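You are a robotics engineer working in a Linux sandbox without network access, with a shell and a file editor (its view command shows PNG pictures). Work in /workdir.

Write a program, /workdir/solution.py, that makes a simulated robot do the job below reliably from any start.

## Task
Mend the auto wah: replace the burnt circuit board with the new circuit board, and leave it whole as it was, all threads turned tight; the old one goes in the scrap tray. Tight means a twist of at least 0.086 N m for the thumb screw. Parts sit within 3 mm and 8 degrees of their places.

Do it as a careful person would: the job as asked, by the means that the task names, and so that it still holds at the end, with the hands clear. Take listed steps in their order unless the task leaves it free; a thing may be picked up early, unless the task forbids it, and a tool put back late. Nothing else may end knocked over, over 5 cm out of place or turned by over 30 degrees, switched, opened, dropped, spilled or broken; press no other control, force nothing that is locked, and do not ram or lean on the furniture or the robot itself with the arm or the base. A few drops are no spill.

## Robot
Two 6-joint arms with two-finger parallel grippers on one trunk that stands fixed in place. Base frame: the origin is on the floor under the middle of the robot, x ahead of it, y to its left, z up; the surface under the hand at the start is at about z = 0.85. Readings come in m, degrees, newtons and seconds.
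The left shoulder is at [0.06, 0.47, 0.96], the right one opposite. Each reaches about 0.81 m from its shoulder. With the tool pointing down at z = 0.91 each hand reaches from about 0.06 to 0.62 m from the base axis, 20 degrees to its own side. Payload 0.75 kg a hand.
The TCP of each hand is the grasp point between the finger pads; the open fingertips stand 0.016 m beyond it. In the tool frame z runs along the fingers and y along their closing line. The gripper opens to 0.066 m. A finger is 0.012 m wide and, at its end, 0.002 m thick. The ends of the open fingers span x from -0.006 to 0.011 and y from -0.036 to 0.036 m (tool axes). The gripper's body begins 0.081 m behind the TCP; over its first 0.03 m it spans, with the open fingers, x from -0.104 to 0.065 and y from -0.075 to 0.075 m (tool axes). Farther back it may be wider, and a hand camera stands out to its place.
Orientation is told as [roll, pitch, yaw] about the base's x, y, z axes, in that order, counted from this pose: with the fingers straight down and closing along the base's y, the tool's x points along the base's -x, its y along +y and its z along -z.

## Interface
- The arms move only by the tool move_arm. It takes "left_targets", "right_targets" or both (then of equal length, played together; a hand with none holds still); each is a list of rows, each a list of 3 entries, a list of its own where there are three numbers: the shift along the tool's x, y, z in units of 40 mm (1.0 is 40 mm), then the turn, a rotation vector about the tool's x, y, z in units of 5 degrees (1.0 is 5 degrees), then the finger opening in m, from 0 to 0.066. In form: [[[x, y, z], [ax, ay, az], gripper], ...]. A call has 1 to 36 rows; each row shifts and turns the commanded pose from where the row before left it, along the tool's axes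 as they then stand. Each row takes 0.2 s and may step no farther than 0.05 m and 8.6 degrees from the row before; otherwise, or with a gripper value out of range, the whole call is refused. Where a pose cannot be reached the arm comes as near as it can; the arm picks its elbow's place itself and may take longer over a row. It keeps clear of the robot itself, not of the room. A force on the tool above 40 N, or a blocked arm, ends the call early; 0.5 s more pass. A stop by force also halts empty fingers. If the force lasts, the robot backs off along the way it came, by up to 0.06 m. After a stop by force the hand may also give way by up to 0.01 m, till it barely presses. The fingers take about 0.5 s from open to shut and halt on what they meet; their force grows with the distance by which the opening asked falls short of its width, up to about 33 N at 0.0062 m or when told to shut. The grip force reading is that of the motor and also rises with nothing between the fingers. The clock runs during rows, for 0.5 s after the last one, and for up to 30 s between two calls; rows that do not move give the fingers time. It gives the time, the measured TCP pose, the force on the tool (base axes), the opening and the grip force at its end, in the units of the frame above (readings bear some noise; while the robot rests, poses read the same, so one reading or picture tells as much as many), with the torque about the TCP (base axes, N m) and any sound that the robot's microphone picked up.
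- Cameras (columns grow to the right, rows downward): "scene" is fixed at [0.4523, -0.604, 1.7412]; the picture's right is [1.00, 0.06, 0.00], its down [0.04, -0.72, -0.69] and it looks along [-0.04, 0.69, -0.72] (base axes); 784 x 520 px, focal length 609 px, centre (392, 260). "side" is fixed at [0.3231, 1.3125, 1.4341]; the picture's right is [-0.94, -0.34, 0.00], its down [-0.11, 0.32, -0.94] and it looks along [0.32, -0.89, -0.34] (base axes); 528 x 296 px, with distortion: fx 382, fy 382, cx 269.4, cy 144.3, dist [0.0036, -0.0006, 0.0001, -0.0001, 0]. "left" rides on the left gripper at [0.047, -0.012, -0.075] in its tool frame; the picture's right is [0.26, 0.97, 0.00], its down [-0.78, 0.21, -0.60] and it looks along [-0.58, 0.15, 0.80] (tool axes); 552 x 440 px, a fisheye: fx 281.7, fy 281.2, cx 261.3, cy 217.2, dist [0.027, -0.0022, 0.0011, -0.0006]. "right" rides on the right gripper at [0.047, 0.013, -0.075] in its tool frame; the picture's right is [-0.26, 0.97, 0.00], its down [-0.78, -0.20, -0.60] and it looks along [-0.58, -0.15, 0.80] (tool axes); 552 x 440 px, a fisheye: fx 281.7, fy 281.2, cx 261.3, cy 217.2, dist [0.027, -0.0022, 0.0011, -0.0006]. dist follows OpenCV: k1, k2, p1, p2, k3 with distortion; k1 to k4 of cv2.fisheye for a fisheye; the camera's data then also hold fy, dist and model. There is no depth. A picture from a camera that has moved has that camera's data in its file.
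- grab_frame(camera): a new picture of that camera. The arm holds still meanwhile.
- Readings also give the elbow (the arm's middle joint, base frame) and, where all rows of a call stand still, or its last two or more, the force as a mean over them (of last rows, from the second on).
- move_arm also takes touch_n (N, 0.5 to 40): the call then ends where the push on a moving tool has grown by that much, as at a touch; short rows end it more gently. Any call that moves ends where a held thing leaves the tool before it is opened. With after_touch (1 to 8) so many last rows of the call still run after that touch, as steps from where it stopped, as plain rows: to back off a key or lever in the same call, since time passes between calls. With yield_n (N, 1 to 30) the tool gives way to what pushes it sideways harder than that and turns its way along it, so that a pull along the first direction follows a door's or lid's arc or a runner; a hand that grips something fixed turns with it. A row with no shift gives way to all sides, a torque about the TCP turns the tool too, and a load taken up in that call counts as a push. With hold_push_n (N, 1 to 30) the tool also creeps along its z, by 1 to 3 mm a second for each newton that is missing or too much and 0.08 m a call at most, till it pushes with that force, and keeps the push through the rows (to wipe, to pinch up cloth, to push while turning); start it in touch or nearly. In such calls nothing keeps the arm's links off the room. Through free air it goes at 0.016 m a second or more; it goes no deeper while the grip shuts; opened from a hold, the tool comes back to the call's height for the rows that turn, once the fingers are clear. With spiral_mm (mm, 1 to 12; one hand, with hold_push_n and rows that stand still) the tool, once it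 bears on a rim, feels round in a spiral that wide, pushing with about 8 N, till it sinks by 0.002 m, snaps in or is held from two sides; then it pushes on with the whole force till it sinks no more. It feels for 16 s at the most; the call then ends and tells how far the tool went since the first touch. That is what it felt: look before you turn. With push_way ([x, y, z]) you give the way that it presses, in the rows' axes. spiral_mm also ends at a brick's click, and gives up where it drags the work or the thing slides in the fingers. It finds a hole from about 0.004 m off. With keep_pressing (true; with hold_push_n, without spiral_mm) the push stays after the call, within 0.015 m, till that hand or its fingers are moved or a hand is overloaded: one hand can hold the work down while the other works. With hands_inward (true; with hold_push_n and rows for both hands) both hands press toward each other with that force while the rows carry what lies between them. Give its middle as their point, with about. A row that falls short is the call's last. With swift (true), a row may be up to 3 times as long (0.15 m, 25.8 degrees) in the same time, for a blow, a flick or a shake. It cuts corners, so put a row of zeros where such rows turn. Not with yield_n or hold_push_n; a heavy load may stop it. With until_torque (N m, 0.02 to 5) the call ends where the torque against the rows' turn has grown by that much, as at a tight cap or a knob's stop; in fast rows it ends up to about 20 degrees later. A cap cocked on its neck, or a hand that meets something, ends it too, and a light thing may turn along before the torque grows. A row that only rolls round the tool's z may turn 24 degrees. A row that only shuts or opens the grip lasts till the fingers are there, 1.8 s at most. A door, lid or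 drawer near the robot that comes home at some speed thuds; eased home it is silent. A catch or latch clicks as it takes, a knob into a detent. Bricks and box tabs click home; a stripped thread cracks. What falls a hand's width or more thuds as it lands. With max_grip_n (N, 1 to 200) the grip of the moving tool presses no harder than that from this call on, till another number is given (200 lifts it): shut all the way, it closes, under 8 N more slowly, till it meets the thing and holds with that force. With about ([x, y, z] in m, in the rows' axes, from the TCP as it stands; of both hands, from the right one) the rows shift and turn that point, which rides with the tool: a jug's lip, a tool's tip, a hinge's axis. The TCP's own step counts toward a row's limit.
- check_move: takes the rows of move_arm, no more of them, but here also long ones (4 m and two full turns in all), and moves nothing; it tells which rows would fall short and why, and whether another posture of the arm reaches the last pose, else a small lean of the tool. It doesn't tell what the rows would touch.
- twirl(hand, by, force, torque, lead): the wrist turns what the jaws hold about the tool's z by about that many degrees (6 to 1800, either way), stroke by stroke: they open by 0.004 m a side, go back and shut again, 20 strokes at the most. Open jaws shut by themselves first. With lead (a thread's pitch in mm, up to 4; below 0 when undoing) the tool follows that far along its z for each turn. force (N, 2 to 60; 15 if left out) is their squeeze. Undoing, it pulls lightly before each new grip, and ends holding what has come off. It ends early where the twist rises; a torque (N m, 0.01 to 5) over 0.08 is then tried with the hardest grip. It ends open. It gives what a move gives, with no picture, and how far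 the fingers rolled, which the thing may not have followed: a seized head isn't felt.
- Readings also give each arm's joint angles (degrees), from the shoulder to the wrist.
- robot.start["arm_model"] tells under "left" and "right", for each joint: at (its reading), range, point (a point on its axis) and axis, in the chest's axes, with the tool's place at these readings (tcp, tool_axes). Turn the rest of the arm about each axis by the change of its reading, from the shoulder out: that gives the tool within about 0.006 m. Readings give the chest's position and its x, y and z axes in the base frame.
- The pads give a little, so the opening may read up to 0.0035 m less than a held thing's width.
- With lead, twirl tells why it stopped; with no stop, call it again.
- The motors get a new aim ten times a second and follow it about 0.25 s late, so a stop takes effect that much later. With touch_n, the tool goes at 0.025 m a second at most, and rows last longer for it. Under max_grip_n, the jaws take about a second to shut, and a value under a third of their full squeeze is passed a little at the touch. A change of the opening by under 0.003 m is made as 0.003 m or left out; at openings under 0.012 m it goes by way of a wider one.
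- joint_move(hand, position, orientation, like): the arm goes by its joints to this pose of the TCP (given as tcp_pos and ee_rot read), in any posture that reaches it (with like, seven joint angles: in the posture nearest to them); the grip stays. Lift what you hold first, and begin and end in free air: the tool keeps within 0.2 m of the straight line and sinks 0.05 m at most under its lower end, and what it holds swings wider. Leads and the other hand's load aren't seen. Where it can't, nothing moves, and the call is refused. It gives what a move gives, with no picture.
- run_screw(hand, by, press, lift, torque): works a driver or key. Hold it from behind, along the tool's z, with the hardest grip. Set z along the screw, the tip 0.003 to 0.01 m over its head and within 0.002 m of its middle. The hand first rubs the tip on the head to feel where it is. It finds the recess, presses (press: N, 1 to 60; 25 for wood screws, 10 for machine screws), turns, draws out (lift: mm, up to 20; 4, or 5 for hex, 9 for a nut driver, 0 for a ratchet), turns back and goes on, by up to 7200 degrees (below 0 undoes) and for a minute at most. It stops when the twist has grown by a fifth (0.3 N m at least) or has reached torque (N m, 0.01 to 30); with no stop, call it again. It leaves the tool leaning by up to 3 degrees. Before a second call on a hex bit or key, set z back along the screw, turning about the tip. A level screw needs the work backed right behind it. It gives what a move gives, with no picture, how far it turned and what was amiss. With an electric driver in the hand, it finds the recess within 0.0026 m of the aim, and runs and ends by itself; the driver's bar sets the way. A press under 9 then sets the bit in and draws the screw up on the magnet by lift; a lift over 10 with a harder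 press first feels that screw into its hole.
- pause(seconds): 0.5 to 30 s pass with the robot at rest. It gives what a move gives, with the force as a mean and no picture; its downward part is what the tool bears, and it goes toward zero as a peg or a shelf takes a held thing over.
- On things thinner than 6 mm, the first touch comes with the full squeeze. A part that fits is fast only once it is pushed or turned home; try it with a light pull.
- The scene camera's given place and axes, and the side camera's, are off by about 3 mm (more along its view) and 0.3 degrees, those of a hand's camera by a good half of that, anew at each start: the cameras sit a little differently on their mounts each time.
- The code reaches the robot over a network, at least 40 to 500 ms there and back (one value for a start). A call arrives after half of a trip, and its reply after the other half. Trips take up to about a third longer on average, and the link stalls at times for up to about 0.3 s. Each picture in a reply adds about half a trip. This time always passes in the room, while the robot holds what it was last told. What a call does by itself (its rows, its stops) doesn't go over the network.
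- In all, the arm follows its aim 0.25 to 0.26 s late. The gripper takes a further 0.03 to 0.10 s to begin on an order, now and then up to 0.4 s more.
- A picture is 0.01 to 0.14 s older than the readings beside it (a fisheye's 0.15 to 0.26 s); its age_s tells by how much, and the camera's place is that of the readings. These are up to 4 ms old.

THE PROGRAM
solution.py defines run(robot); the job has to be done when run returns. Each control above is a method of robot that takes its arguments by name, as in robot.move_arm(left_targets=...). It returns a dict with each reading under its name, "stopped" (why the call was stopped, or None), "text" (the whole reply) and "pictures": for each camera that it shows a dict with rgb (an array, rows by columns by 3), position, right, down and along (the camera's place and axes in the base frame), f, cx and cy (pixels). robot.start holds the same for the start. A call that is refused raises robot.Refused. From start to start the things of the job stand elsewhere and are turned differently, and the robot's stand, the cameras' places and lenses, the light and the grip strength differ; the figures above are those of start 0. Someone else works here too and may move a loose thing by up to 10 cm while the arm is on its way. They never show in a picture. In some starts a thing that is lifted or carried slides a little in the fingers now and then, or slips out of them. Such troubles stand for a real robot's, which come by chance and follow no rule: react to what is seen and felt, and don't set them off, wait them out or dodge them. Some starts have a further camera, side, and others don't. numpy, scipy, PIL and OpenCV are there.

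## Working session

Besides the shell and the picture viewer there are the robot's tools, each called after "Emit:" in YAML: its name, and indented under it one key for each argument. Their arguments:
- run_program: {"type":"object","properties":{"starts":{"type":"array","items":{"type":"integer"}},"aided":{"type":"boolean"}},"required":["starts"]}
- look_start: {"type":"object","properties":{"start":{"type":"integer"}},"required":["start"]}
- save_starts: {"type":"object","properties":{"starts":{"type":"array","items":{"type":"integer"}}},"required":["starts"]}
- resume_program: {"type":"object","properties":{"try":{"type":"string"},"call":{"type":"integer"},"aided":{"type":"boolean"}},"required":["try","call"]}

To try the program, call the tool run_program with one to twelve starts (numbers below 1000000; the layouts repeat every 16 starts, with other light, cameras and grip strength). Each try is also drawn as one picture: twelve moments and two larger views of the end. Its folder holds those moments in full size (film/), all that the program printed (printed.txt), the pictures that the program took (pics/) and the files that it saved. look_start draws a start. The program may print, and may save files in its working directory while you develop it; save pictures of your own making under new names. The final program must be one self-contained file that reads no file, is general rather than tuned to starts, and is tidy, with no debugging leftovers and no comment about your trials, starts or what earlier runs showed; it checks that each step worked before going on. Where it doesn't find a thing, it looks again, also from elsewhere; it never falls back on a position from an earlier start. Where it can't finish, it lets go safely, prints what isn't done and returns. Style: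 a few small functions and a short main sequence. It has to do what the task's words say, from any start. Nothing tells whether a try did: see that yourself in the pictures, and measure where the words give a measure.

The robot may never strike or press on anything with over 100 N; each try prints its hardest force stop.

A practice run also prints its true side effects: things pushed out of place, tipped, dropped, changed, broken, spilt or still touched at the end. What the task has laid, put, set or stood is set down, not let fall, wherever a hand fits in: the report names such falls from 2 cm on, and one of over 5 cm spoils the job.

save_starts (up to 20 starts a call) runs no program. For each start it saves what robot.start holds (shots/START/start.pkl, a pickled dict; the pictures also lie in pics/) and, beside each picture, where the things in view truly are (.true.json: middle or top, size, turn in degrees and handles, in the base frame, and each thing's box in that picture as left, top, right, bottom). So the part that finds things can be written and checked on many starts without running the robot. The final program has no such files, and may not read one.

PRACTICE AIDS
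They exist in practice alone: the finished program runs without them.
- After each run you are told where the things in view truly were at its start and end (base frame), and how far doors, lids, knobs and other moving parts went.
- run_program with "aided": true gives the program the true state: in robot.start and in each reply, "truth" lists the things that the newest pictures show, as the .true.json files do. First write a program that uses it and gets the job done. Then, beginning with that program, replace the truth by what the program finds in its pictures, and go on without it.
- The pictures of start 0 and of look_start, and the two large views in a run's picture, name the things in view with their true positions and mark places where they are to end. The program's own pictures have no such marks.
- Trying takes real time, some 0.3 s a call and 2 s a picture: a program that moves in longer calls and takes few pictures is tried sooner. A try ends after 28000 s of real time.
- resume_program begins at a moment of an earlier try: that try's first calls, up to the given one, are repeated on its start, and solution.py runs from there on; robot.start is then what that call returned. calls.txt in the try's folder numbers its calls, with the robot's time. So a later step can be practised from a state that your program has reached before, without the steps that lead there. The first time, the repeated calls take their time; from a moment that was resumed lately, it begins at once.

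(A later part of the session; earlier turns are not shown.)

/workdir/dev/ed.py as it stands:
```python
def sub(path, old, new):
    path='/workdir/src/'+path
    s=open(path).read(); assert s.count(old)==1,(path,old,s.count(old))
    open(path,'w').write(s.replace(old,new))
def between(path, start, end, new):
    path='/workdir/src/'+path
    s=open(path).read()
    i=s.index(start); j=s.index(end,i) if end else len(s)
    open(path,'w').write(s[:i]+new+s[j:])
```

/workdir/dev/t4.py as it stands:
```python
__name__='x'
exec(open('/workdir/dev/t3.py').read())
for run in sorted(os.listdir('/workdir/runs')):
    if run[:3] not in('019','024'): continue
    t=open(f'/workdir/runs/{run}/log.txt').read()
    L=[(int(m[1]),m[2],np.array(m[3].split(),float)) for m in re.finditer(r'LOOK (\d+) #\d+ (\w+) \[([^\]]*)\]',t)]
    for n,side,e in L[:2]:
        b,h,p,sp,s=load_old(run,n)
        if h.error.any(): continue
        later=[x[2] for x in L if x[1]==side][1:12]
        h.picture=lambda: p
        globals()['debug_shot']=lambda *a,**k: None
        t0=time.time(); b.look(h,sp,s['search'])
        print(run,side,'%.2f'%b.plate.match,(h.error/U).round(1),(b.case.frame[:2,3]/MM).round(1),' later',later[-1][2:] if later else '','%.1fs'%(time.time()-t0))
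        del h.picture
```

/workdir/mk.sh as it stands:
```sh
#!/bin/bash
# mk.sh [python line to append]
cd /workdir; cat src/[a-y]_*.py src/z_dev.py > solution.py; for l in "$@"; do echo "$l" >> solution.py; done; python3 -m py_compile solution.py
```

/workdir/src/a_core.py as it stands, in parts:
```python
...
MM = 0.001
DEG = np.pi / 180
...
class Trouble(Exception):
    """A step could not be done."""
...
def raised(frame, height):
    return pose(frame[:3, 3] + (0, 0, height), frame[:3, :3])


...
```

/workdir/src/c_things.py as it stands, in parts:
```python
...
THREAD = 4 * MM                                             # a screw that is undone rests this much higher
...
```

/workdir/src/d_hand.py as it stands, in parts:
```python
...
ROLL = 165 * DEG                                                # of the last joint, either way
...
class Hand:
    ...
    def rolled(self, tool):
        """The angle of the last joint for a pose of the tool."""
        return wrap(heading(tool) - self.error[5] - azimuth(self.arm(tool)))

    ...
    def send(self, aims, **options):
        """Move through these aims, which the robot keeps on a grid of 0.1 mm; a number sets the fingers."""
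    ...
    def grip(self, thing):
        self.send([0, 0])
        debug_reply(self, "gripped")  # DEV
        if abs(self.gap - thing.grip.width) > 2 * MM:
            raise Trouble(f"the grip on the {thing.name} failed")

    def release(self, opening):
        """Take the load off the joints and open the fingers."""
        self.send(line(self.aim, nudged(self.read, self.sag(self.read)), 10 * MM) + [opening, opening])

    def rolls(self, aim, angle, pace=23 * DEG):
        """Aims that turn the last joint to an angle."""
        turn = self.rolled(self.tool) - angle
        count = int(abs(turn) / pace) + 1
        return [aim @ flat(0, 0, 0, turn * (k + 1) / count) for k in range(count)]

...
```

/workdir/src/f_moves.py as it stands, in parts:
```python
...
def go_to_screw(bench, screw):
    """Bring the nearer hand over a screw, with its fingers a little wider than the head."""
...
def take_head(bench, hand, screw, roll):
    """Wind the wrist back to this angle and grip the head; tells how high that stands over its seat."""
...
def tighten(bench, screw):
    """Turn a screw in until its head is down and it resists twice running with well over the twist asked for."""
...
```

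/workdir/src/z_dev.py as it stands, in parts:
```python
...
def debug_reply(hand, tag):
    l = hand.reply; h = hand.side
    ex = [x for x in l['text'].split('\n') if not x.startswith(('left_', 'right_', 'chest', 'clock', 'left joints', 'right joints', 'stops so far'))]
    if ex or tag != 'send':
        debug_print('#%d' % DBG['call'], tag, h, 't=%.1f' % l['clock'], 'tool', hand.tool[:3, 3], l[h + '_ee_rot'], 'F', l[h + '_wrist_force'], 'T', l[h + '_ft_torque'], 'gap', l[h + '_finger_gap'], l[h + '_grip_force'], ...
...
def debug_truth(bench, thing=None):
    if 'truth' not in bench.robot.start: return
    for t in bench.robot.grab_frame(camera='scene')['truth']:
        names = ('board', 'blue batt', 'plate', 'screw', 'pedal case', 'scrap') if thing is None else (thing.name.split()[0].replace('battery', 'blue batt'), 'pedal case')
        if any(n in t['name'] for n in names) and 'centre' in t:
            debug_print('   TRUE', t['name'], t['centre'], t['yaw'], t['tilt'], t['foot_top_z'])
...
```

```bash
cd /workdir && cat > /tmp/e.py <<'E'
exec(open('/workdir/dev/ed.py').read())
between('f_moves.py','def tighten(',None,'''def tighten(bench, screw):
    """Turn a screw in until its head is down and, twice running, it won't follow a twist well over the one asked for."""
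    hand, refusals = go_to_screw(bench, screw), 0
    for twist in [0.15] * 13 + [0.11] * 5:  # fingers that slip on the head before the first still reach the second
        height = take_head(bench, hand, screw, ROLL)
        hand.send(hand.rolls(raised(hand.aim, -1.5 * MM), -ROLL, 9.5 * DEG), until_torque=twist)
        debug_reply(hand, "turned %.1f by %.0f" % (height / MM, (ROLL - hand.rolled(hand.tool)) / DEG))  # DEV
        refusals = refusals + 1 if height < THREAD / 2 and hand.rolled(hand.tool) > ROLL - 30 * DEG else 0
        hand.release(screw.grip.opening)
        if refusals == 2:
            debug_truth(bench, screw)  # DEV
            return True
    raise Trouble("a thumb screw doesn't get tight")
''')
E
python3 /tmp/e.py; cat > dev/sum.sh <<'E'
#!/bin/bash
# sum.sh NNN : short account of a batch
for d in /workdir/runs/$1_*; do echo "--- $(basename $d)"
awk '/STEP/{s=$3" "$4" "$5" "$6" "$7; gsub(/the /,"",s); sub(/ #.*/,"",s)} /TROUBLE|CAUGHT/{x=$0; sub(/^ */,"",x); gsub(/  */," ",x); sub(/; the commanded pose is now the measured one/,"",x); print "   " s ": " substr(x,1,150)}' $d/log.txt | head -${2:-12}
grep -E "STEP (undo|tighten)|turned" $d/log.txt | awk '/STEP/{printf " | "; next} {if ($4=="by") printf "%s ", ($5>=329?".":$5); else printf "%s ", $3}'; echo
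done
E
chmod +x dev/sum.sh; python3 dev/t4.py | cut -c1-70 | tail -8; ./mk.sh "MAX_TROUBLES=6"
```

```text
019_start6 right 0.89 [-0.  -0.  -1.8 -2.5 -3.6  0.2] [358.3 -32.2]  l
019_start6 left 0.91 [ 0.   1.3 -1.   1.9 -0.7 -0.5] [358.3 -32.2]  la
019_start9 left 0.88 [-0.6 -0.7  4.3 -6.1  2.9  4.2] [365.  172.5]  la
024_start13 right 0.94 [ 0.3 -1.3  0.2 -3.6 -0.2  0.6] [407.2 -25.8]  
024_start13 left 0.98 [-6.2  2.5  2.6 -2.1  0.6  2. ] [407.  -25.1]  l
024_start5 left 0.92 [ 0.2  0.1  0.7 -0.4  0.3  3.4] [411.6  19.7]  la
024_start5 right 0.99 [-3.5  8.3  0.6  1.5 -2.7  1.2] [411.5  19.7]  l
024_start9 left 0.89 [-0.6 -0.7  4.2 -6.   3.1  4.2] [364.9 172.7]  la
```

Emit:
run_program:
  starts: [16,17,18,21,22,25,26,27,28,31]
  aided: true

```text
start 16: the program ran to its end; ended at 1292 s after 1104 calls; force stops 0; side effects: none; picture: runs/026_start16/film.png
truly, at the start (base frame, m): new circuit board middle [0.299, -0.129, 0.859], turned 97.0 degrees; back plate middle [0.36, 0.07, 0.912], turned -90.0 degrees; thumb screw middle [0.36, 0.121, 0.91], turned -90.0 degrees; thumb screw middle [0.36, 0.019, 0.91], turned -90.0 degrees; wah scrap top [0.459, -0.117, 0.854], turned -89.0 degrees; wah pedal case middle [0.36, 0.07, 0.883], turned -90.0 degrees; scrap tray middle [0.459, -0.117, 0.864], turned -89.0 degrees; nine-volt battery middle [0.585, -0.065, 0.874], turned -117.0 degrees; test button middle [0.614, 0.162, 0.887], slid to -0.0 (shut 0.0, open 0.004); nine-volt battery middle [0.6, 0.03, 0.874], turned -98.0 degrees; tip tinner tin lid middle [0.59, 0.33, 0.865], turned -90.0 degrees; guitar pick middle [0.546, 0.377, 0.851], turned 21.0 degrees; battery tester middle [0.63, 0.14, 0.865], turned -90.0 degrees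; tip tinner tin middle [0.59, 0.33, 0.857], turned -90.0 degrees; nine-volt battery middle [0.645, -0.005, 0.874], turned -56.0 degrees; spare pickup middle [0.619, -0.168, 0.859], turned -70.0 degrees
truly, at the end (base frame, m): new circuit board middle [0.36, 0.071, 0.893], turned -90.0 degrees; back plate middle [0.36, 0.071, 0.912], turned -90.0 degrees; thumb screw middle [0.36, 0.019, 0.91], turned -89.0 degrees; burnt circuit board middle [0.459, -0.112, 0.863], turned -88.0 degrees; wah scrap top [0.46, -0.116, 0.854], turned -89.0 degrees; tip tinner tin lid middle [0.59, 0.33, 0.865], turned -90.0 degrees; tip tinner tin middle [0.59, 0.33, 0.857], turned -90.0 degrees; old tone pot middle [0.624, 0.42, 0.875], turned -90.0 degrees; jack socket middle [0.627, 0.48, 0.883], turned -90.0 degrees; soldering jig middle [0.63, 0.45, 0.865], turned -90.0 degrees; wah pedal case middle [0.36, 0.07, 0.883], turned -90.0 degrees; scrap tray middle [0.46, -0.116, 0.864], turned -89.0 degrees; desoldering wick middle [0.669, 0.298, 0.854], turned -75.0 degrees
truly, parts that move: test button slides from 0 (shut) to 4 (open) mm: -0 at the start, -0 to -0 on the way, -0 at the end
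The auto wah is mended.

start 17: the program ran to its end; ended at 1667 s after 1172 calls; force stops 0; side effects: none; picture: runs/026_start17/film.png
truly, at the start (base frame, m): new circuit board middle [0.356, -0.087, 0.859], turned -4.0 degrees; back plate middle [0.41, 0.12, 0.912], turned -90.0 degrees; thumb screw middle [0.41, 0.171, 0.91], turned -90.0 degrees; thumb screw middle [0.41, 0.069, 0.91], turned -90.0 degrees; wah scrap top [0.502, -0.07, 0.854], turned -92.0 degrees; wah pedal case middle [0.41, 0.12, 0.883], turned -90.0 degrees; scrap tray middle [0.502, -0.07, 0.864], turned -92.0 degrees; test button middle [0.664, 0.212, 0.887], slid to -0.0 (shut 0.0, open 0.004); nine-volt battery middle [0.635, -0.015, 0.874], turned -117.0 degrees; nine-volt battery middle [0.65, 0.08, 0.874], turned -98.0 degrees; battery tester middle [0.68, 0.19, 0.865], turned -90.0 degrees; guitar pick middle [0.596, 0.427, 0.851], turned 21.0 degrees; tip tinner tin lid middle [0.64, 0.38, 0.865], turned -90.0 degrees
truly, at the end (base frame, m): new circuit board middle [0.409, 0.12, 0.893], turned -90.0 degrees; back plate middle [0.409, 0.12, 0.912], turned -90.0 degrees; thumb screw middle [0.409, 0.171, 0.91], turned -10.0 degrees; thumb screw middle [0.409, 0.069, 0.91], turned -13.0 degrees; burnt circuit board middle [0.502, -0.07, 0.863], turned 72.0 degrees; wah scrap top [0.502, -0.07, 0.854], turned -92.0 degrees; guitar pick middle [0.596, 0.427, 0.851], turned 21.0 degrees; wah pedal case middle [0.409, 0.12, 0.883], turned -90.0 degrees; guitar pick middle [0.612, 0.48, 0.851], turned -16.0 degrees; tip tinner tin lid middle [0.64, 0.38, 0.865], turned -90.0 degrees; tip tinner tin middle [0.64, 0.38, 0.857], turned -90.0 degrees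; old tone pot middle [0.674, 0.47, 0.875], turned -90.0 degrees; soldering jig middle [0.68, 0.5, 0.865], turned -90.0 degrees; jack socket middle [0.677, 0.53, 0.883], turned -90.0 degrees
truly, parts that move: test button slides from 0 (shut) to 4 (open) mm: -0 at the start, -0 to -0 on the way, -0 at the end
Setback: the burnt board has shifted.
Setback: the burnt board was not where it had been.
The auto wah is mended.

start 18: the program ran to its end; ended at 1701 s after 1224 calls; force stops 0; side effects: none; picture: runs/026_start18/film.png
truly, at the start (base frame, m): new circuit board middle [0.304, -0.069, 0.859], turned 29.0 degrees; back plate middle [0.36, 0.12, 0.912], turned -90.0 degrees; thumb screw middle [0.36, 0.171, 0.91], turned -90.0 degrees; thumb screw middle [0.36, 0.069, 0.91], turned -90.0 degrees; wah scrap top [0.453, -0.093, 0.854], turned -86.0 degrees; wah pedal case middle [0.36, 0.12, 0.883], turned -90.0 degrees; scrap tray middle [0.453, -0.093, 0.864], turned -86.0 degrees; test button middle [0.614, 0.212, 0.887], slid to -0.0 (shut 0.0, open 0.004); nine-volt battery middle [0.6, 0.08, 0.874], turned -98.0 degrees; nine-volt battery middle [0.585, -0.015, 0.874], turned -117.0 degrees; battery tester middle [0.63, 0.19, 0.865], turned -90.0 degrees; tip tinner tin lid middle [0.59, 0.38, 0.865], turned -90.0 degrees; nine-volt battery middle [0.645, 0.045, 0.874], turned -56.0 degrees; tip tinner tin middle [0.59, 0.38, 0.857], turned -90.0 degrees; guitar pick middle [0.546, 0.427, 0.851], turned 21.0 degrees; spare pickup middle [0.619, -0.118, 0.859], turned -70.0 degrees
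truly, at the end (base frame, m): new circuit board middle [0.36, 0.12, 0.893], turned -90.0 degrees; back plate middle [0.36, 0.12, 0.912], turned -90.0 degrees; thumb screw middle [0.361, 0.171, 0.91], turned -10.0 degrees; thumb screw middle [0.36, 0.069, 0.91], turned -10.0 degrees; burnt circuit board middle [0.451, -0.096, 0.863], turned 3.0 degrees; wah scrap top [0.453, -0.093, 0.854], turned -86.0 degrees; guitar pick middle [0.546, 0.427, 0.851], turned 21.0 degrees; guitar pick middle [0.562, 0.48, 0.851], turned -16.0 degrees; wah pedal case middle [0.36, 0.12, 0.883], turned -90.0 degrees; tip tinner tin lid middle [0.59, 0.38, 0.865], turned -90.0 degrees; tip tinner tin middle [0.59, 0.38, 0.857], turned -90.0 degrees; old tone pot middle [0.624, 0.47, 0.875], turned -90.0 degrees; soldering jig middle [0.63, 0.5, 0.865], turned -90.0 degrees; jack socket middle [0.626, 0.53, 0.883], turned -90.0 degrees; scrap tray middle [0.453, -0.093, 0.864], turned -86.0 degrees; test button middle [0.614, 0.212, 0.887], slid to -0.0 (shut 0.0, open 0.004)
truly, parts that move: test button slides from 0 (shut) to 4 (open) mm: -0 at the start, -0 to -0 on the way, -0 at the end
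The auto wah is mended.

start 21: the program ran to its end; ended at 1633 s after 1437 calls; force stops 0; side effects: none; picture: runs/026_start21/film.png
truly, at the start (base frame, m): new circuit board middle [0.353, -0.148, 0.859], turned 75.0 degrees; back plate middle [0.41, 0.02, 0.912], turned -90.0 degrees; thumb screw middle [0.41, 0.071, 0.91], turned -90.0 degrees; thumb screw middle [0.41, -0.031, 0.91], turned -90.0 degrees; wah scrap top [0.506, -0.189, 0.854], turned -81.0 degrees; wah pedal case middle [0.41, 0.02, 0.883], turned -90.0 degrees; scrap tray middle [0.506, -0.189, 0.864], turned -81.0 degrees; nine-volt battery middle [0.635, -0.115, 0.874], turned -117.0 degrees; nine-volt battery middle [0.65, -0.02, 0.874], turned -98.0 degrees; test button middle [0.664, 0.112, 0.887], slid to -0.0 (shut 0.0, open 0.004)
truly, at the end (base frame, m): new circuit board middle [0.41, 0.02, 0.893], turned -90.0 degrees; back plate middle [0.41, 0.02, 0.912], turned -90.0 degrees; thumb screw middle [0.409, 0.071, 0.91], turned -15.0 degrees; thumb screw middle [0.41, -0.031, 0.91], turned -44.0 degrees; burnt circuit board middle [0.506, -0.188, 0.863], turned -82.0 degrees; wah scrap top [0.506, -0.189, 0.854], turned -81.0 degrees; scrap tray middle [0.506, -0.189, 0.864], turned -81.0 degrees; guitar pick middle [0.596, 0.327, 0.851], turned 21.0 degrees; guitar pick middle [0.612, 0.38, 0.851], turned -16.0 degrees; tip tinner tin lid middle [0.64, 0.28, 0.865], turned -90.0 degrees; tip tinner tin middle [0.64, 0.28, 0.857], turned -90.0 degrees; old tone pot middle [0.674, 0.37, 0.875], turned -90.0 degrees; jack socket middle [0.677, 0.43, 0.883], turned -90.0 degrees; soldering jig middle [0.68, 0.4, 0.865], turned -90.0 degrees
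truly, parts that move: test button slides from 0 (shut) to 4 (open) mm: -0 at the start, -0 to -0 on the way, -0 at the end
Setback: the left hand was stopped: stopped in row 2 (left hand): the held thing left the tool; the commanded pose is now the measured one.
Setback: the new board has shifted.
Setback: the new board was not where it had been.
Setback: the battery doesn't go home.
The auto wah is mended.

start 22: the program ran to its end; ended at 1432 s after 1008 calls; force stops 0; side effects: none; picture: runs/026_start22/film.png
truly, at the start (base frame, m): new circuit board middle [0.285, -0.26, 0.859], turned 69.0 degrees; back plate middle [0.36, -0.03, 0.912], turned -90.0 degrees; thumb screw middle [0.36, 0.021, 0.91], turned -90.0 degrees; thumb screw middle [0.36, -0.081, 0.91], turned -90.0 degrees; wah scrap top [0.455, -0.208, 0.854], turned -90.0 degrees; wah pedal case middle [0.36, -0.03, 0.883], turned -90.0 degrees; scrap tray middle [0.455, -0.208, 0.864], turned -90.0 degrees; nine-volt battery middle [0.585, -0.165, 0.874], turned -117.0 degrees; spare pickup middle [0.619, -0.268, 0.859], turned -70.0 degrees; test button middle [0.614, 0.062, 0.887], slid to -0.0 (shut 0.0, open 0.004); nine-volt battery middle [0.6, -0.07, 0.874], turned -98.0 degrees; tip tinner tin lid middle [0.59, 0.23, 0.865], turned -90.0 degrees; guitar pick middle [0.546, 0.277, 0.851], turned 21.0 degrees; nine-volt battery middle [0.645, -0.105, 0.874], turned -56.0 degrees; battery tester middle [0.63, 0.04, 0.865], turned -90.0 degrees; tip tinner tin middle [0.59, 0.23, 0.857], turned -90.0 degrees
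truly, at the end (base frame, m): new circuit board middle [0.36, -0.031, 0.893], turned -90.0 degrees; back plate middle [0.36, -0.03, 0.912], turned -90.0 degrees; thumb screw middle [0.36, 0.021, 0.91], turned -2.0 degrees; thumb screw middle [0.359, -0.081, 0.91], turned -26.0 degrees; burnt circuit board middle [0.457, -0.207, 0.863], turned -89.0 degrees; wah scrap top [0.455, -0.208, 0.854], turned -90.0 degrees; scrap tray middle [0.455, -0.208, 0.864], turned -90.0 degrees; guitar pick middle [0.562, 0.33, 0.851], turned -16.0 degrees; guitar pick middle [0.546, 0.277, 0.851], turned 21.0 degrees; jack socket middle [0.626, 0.38, 0.883], turned -90.0 degrees; old tone pot middle [0.624, 0.32, 0.875], turned -90.0 degrees; soldering jig middle [0.63, 0.35, 0.865], turned -90.0 degrees; tip tinner tin lid middle [0.59, 0.23, 0.865], turned -90.0 degrees; tip tinner tin middle [0.59, 0.23, 0.857], turned -90.0 degrees; spare pickup middle [0.619, -0.268, 0.859], turned -70.0 degrees; nine-volt battery middle [0.585, -0.165, 0.874], turned -117.0 degrees
truly, parts that move: test button slides from 0 (shut) to 4 (open) mm: -0 at the start, -0 to -0 on the way, -0 at the end
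The auto wah is mended.

start 25: the program ran to its end; ended at 1260 s after 1096 calls; force stops 0; side effects: none; picture: runs/026_start25/film.png
truly, at the start (base frame, m): new circuit board middle [0.284, -0.008, 0.859], turned -92.0 degrees; back plate middle [0.36, 0.17, 0.912], turned -90.0 degrees; thumb screw middle [0.36, 0.221, 0.91], turned -90.0 degrees; thumb screw middle [0.36, 0.119, 0.91], turned -90.0 degrees; wah scrap top [0.422, -0.024, 0.854], turned -95.0 degrees; scrap tray middle [0.422, -0.024, 0.864], turned -95.0 degrees; wah pedal case middle [0.36, 0.17, 0.883], turned -90.0 degrees; nine-volt battery middle [0.585, 0.035, 0.874], turned -117.0 degrees; nine-volt battery middle [0.6, 0.13, 0.874], turned -98.0 degrees; spare pickup middle [0.619, -0.068, 0.859], turned -70.0 degrees; test button middle [0.614, 0.262, 0.887], slid to -0.0 (shut 0.0, open 0.004); nine-volt battery middle [0.645, 0.095, 0.874], turned -56.0 degrees; tip tinner tin lid middle [0.59, 0.43, 0.865], turned -90.0 degrees; guitar pick middle [0.546, 0.477, 0.851], turned 21.0 degrees; tip tinner tin middle [0.59, 0.43, 0.857], turned -90.0 degrees
truly, at the end (base frame, m): new circuit board middle [0.359, 0.17, 0.893], turned -90.0 degrees; back plate middle [0.36, 0.17, 0.912], turned -89.0 degrees; thumb screw middle [0.359, 0.221, 0.91], turned -7.0 degrees; thumb screw middle [0.36, 0.119, 0.91], turned -65.0 degrees; burnt circuit board middle [0.424, -0.025, 0.863], turned -79.0 degrees; wah scrap top [0.422, -0.025, 0.854], turned -95.0 degrees; wah pedal case middle [0.36, 0.17, 0.883], turned -90.0 degrees; guitar pick middle [0.546, 0.477, 0.851], turned 21.0 degrees; tip tinner tin lid middle [0.59, 0.43, 0.865], turned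 -90.0 degrees; tip tinner tin middle [0.59, 0.43, 0.857], turned -90.0 degrees; guitar pick middle [0.562, 0.53, 0.851], turned -16.0 degrees; test button middle [0.614, 0.262, 0.887], slid to -0.0 (shut 0.0, open 0.004); old tone pot middle [0.624, 0.52, 0.875], turned -90.0 degrees; soldering jig middle [0.63, 0.55, 0.865], turned -90.0 degrees; jack socket middle [0.626, 0.58, 0.883], turned -90.0 degrees; battery tester middle [0.63, 0.24, 0.865], turned -90.0 degrees
truly, parts that move: test button slides from 0 (shut) to 4 (open) mm: -0 at the start, -0 to -0 on the way, -0 at the end
The auto wah is mended.

start 26: the program ran to its end; ended at 1827 s after 1350 calls; force stops 0; side effects: none; picture: runs/026_start26/film.png
truly, at the start (base frame, m): new circuit board middle [0.33, -0.184, 0.859], turned -18.0 degrees; back plate middle [0.41, 0.02, 0.912], turned -90.0 degrees; thumb screw middle [0.41, 0.071, 0.91], turned -90.0 degrees; thumb screw middle [0.41, -0.031, 0.91], turned -90.0 degrees; wah scrap top [0.51, -0.139, 0.854], turned 98.0 degrees; wah pedal case middle [0.41, 0.02, 0.883], turned -90.0 degrees; scrap tray middle [0.51, -0.139, 0.864], turned 98.0 degrees; nine-volt battery middle [0.635, -0.115, 0.874], turned -117.0 degrees; test button middle [0.664, 0.112, 0.887], slid to -0.0 (shut 0.0, open 0.004); nine-volt battery middle [0.65, -0.02, 0.874], turned -98.0 degrees
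truly, at the end (base frame, m): new circuit board middle [0.41, 0.02, 0.893], turned -90.0 degrees; back plate middle [0.41, 0.02, 0.912], turned -90.0 degrees; thumb screw middle [0.409, 0.071, 0.91], turned -11.0 degrees; thumb screw middle [0.41, -0.031, 0.91], turned 88.0 degrees; burnt circuit board middle [0.506, -0.14, 0.863], turned -86.0 degrees; wah scrap top [0.51, -0.138, 0.854], turned 98.0 degrees; guitar pick middle [0.596, 0.327, 0.851], turned 21.0 degrees; guitar pick middle [0.612, 0.38, 0.851], turned -16.0 degrees; scrap tray middle [0.51, -0.138, 0.864], turned 98.0 degrees; tip tinner tin lid middle [0.64, 0.28, 0.865], turned -90.0 degrees; tip tinner tin middle [0.64, 0.28, 0.857], turned -90.0 degrees; old tone pot middle [0.674, 0.37, 0.875], turned -90.0 degrees; jack socket middle [0.677, 0.43, 0.883], turned -90.0 degrees; soldering jig middle [0.68, 0.4, 0.865], turned -90.0 degrees
truly, parts that move: test button slides from 0 (shut) to 4 (open) mm: -0 at the start, -0 to -0 on the way, -0 at the end
Setback: the battery doesn't go home.
The auto wah is mended.

start 27: the program ran to its end; ended at 1375 s after 1164 calls; force stops 0; side effects: none; picture: runs/026_start27/film.png
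truly, at the start (base frame, m): new circuit board middle [0.362, -0.09, 0.859], turned 6.0 degrees; back plate middle [0.41, 0.17, 0.912], turned -90.0 degrees; thumb screw middle [0.41, 0.221, 0.91], turned -90.0 degrees; thumb screw middle [0.41, 0.119, 0.91], turned -90.0 degrees; wah scrap top [0.477, 0.032, 0.854], turned 178.0 degrees; wah pedal case middle [0.41, 0.17, 0.883], turned -90.0 degrees; scrap tray middle [0.477, 0.032, 0.864], turned 178.0 degrees; test button middle [0.664, 0.262, 0.887], slid to -0.0 (shut 0.0, open 0.004); tip tinner tin lid middle [0.64, 0.43, 0.865], turned -90.0 degrees; guitar pick middle [0.596, 0.477, 0.851], turned 21.0 degrees; tip tinner tin middle [0.64, 0.43, 0.857], turned -90.0 degrees; battery tester middle [0.68, 0.24, 0.865], turned -90.0 degrees; nine-volt battery middle [0.65, 0.13, 0.874], turned -98.0 degrees; nine-volt battery middle [0.635, 0.035, 0.874], turned -117.0 degrees; guitar pick middle [0.612, 0.53, 0.851], turned -16.0 degrees; old tone pot middle [0.674, 0.52, 0.875], turned -90.0 degrees
truly, at the end (base frame, m): new circuit board middle [0.409, 0.17, 0.893], turned -90.0 degrees; back plate middle [0.41, 0.171, 0.912], turned -90.0 degrees; thumb screw middle [0.409, 0.221, 0.91], turned -17.0 degrees; thumb screw middle [0.41, 0.119, 0.91], turned -47.0 degrees; burnt circuit board middle [0.476, 0.035, 0.863], turned -18.0 degrees; wah scrap top [0.477, 0.032, 0.854], turned 178.0 degrees; wah pedal case middle [0.41, 0.17, 0.883], turned -90.0 degrees; guitar pick middle [0.596, 0.477, 0.851], turned 21.0 degrees; tip tinner tin lid middle [0.64, 0.43, 0.865], turned -90.0 degrees; guitar pick middle [0.612, 0.53, 0.851], turned -16.0 degrees; tip tinner tin middle [0.64, 0.43, 0.857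], turned -90.0 degrees; old tone pot middle [0.674, 0.52, 0.875], turned -90.0 degrees; test button middle [0.664, 0.262, 0.887], slid to -0.0 (shut 0.0, open 0.004)
truly, parts that move: test button slides from 0 (shut) to 4 (open) mm: -0 at the start, -0 to -0 on the way, -0 at the end
Setback: the new board has shifted.
The auto wah is mended.

start 28: the program ran to its end; ended at 1244 s after 1038 calls; force stops 0; side effects: none; picture: runs/026_start28/film.png
truly, at the start (base frame, m): new circuit board middle [0.339, 0.008, 0.859], turned -106.0 degrees; back plate middle [0.41, 0.17, 0.912], turned -90.0 degrees; thumb screw middle [0.41, 0.221, 0.91], turned -90.0 degrees; thumb screw middle [0.41, 0.119, 0.91], turned -90.0 degrees; wah scrap top [0.469, -0.051, 0.854], turned -88.0 degrees; wah pedal case middle [0.41, 0.17, 0.883], turned -90.0 degrees; scrap tray middle [0.469, -0.051, 0.864], turned -88.0 degrees; nine-volt battery middle [0.635, 0.035, 0.874], turned -117.0 degrees; test button middle [0.664, 0.262, 0.887], slid to -0.0 (shut 0.0, open 0.004); guitar pick middle [0.596, 0.477, 0.851], turned 21.0 degrees; tip tinner tin lid middle [0.64, 0.43, 0.865], turned -90.0 degrees
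truly, at the end (base frame, m): new circuit board middle [0.41, 0.171, 0.893], turned -90.0 degrees; back plate middle [0.41, 0.171, 0.912], turned -90.0 degrees; thumb screw middle [0.41, 0.221, 0.91], turned -10.0 degrees; thumb screw middle [0.41, 0.119, 0.91], turned -83.0 degrees; burnt circuit board middle [0.471, -0.052, 0.863], turned -73.0 degrees; wah scrap top [0.469, -0.052, 0.854], turned -88.0 degrees; wah pedal case middle [0.41, 0.17, 0.883], turned -90.0 degrees; guitar pick middle [0.596, 0.477, 0.851], turned 21.0 degrees; tip tinner tin lid middle [0.64, 0.43, 0.865], turned -90.0 degrees; guitar pick middle [0.612, 0.53, 0.851], turned -16.0 degrees; tip tinner tin middle [0.64, 0.43, 0.857], turned -90.0 degrees; old tone pot middle [0.674, 0.52, 0.875], turned -90.0 degrees; test button middle [0.664, 0.262, 0.887], slid to -0.0 (shut 0.0, open 0.004)
truly, parts that move: test button slides from 0 (shut) to 4 (open) mm: -0 at the start, -0 to -0 on the way, -0 at the end
The auto wah is mended.

start 31: the program ran to its end; ended at 2378 s after 2280 calls; force stops 0; side effects: none; picture: runs/026_start31/film.png
truly, at the start (base frame, m): new circuit board middle [0.342, -0.089, 0.859], turned -95.0 degrees; back plate middle [0.41, 0.07, 0.912], turned -90.0 degrees; thumb screw middle [0.41, 0.121, 0.91], turned -90.0 degrees; thumb screw middle [0.41, 0.019, 0.91], turned -90.0 degrees; wah scrap top [0.465, -0.144, 0.854], turned -86.0 degrees; wah pedal case middle [0.41, 0.07, 0.883], turned -90.0 degrees; scrap tray middle [0.465, -0.144, 0.864], turned -86.0 degrees; nine-volt battery middle [0.635, -0.065, 0.874], turned -117.0 degrees; test button middle [0.664, 0.162, 0.887], slid to -0.0 (shut 0.0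, open 0.004); nine-volt battery middle [0.65, 0.03, 0.874], turned -98.0 degrees
truly, at the end (base frame, m): new circuit board middle [0.41, 0.071, 0.893], turned -90.0 degrees; back plate middle [0.41, 0.07, 0.912], turned -90.0 degrees; thumb screw middle [0.409, 0.121, 0.91], turned -12.0 degrees; thumb screw middle [0.41, 0.019, 0.91], turned -157.0 degrees; burnt circuit board middle [0.465, -0.142, 0.863], turned -85.0 degrees; wah scrap top [0.465, -0.144, 0.854], turned -86.0 degrees; guitar pick middle [0.596, 0.377, 0.851], turned 21.0 degrees; guitar pick middle [0.612, 0.43, 0.851], turned -16.0 degrees; scrap tray middle [0.465, -0.144, 0.864], turned -86.0 degrees; wah pedal case middle [0.41, 0.07, 0.883], turned -90.0 degrees; tip tinner tin lid middle [0.64, 0.33, 0.865], turned -90.0 degrees; tip tinner tin middle [0.64, 0.33, 0.857], turned -90.0 degrees; old tone pot middle [0.674, 0.42, 0.875], turned -90.0 degrees; jack socket middle [0.676, 0.48, 0.883], turned -90.0 degrees; soldering jig middle [0.68, 0.45, 0.865], turned -90.0 degrees
truly, parts that move: test button slides from 0 (shut) to 4 (open) mm: -0 at the start, -0 to -0 on the way, -0 at the end
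Setback: the thumb screw doesn't go home.
Setback: the thumb screw doesn't go home.
The auto wah is mended.
```

```bash
cd /workdir; ls; ls src dev runs | head -150; wc -l src/*.py
```

```text
__pycache__
dev
mk.sh
pics
runs
shots
solution.py
src
src_old1
src_old2
src_old3
src_old4
start0
dev:
b1.py
b2.py
b3.py
b4.py
b5.py
base.py
c.png
c2.png
crop.py
e1.py
e2.py
e3.py
e4.py
e5.py
e6.py
e7.py
ed.py
exp_arm.py
exp_arm2.py
exp_bat.py
exp_screw.py
fing.pkl
fing.py
fr.py
fr2.py
fr3.py
geo.py
hist.py
hole.py
lag.py
lag2.py
lagdata.pkl
lagdata.py
lagplot.py
lagplot2.py
lagplot3.py
lagplot4.py
lay.py
lib.py
multi.py
rack.py
rack2.py
rack3.py
rackc.pkl
racko.pkl
rec.py
rec2.py
rec3.py
rep.py
scenes0.png
scenes1.png
scenes2.png
scenes3.png
screwtruth.py
sheet.py
show.py
sum.sh
t1.py
t2.py
t3.py
t4.py
t5.py
t6.py
t7.py
t8.py
t9.py
t_bat.py
t_bat2.py
t_find.py
t_plan.py
t_scr.py
t_tray.py
tops.py

runs:
002_start0
003_start0
004_start3
005_start3
006_start3
007_start3
008_start3
009_start3
010_start3
011_start3
012_start3
013_start3
014_start3
015_start3
016_start3
017_start1
017_start3
017_start6
017_start9
018_start1
019_start0
019_start10
019_start11
019_start13
019_start15
019_start2
019_start3
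019_start5
019_start6
019_start9
020_start9
021_start3
021_start9
022_start13
022_start3
022_start5
022_start9
023_start3
024_start13
024_start5
024_start9
025_start12
025_start13
025_start14
025_start3
025_start4
025_start7
025_start8
025_start9
026_start16
026_start17
026_start18
026_start21
026_start22
026_start25
026_start26
026_start27
026_start28
026_start31

src:
a_core.py
b_track.py
c_things.py
d_hand.py
e_bench.py
f_moves.py
g_job.py
z_dev.py
  249 src/a_core.py
  158 src/b_track.py
   85 src/c_things.py
  227 src/d_hand.py
  187 src/e_bench.py
  197 src/f_moves.py
   86 src/g_job.py
  103 src/z_dev.py
 1292 total
```

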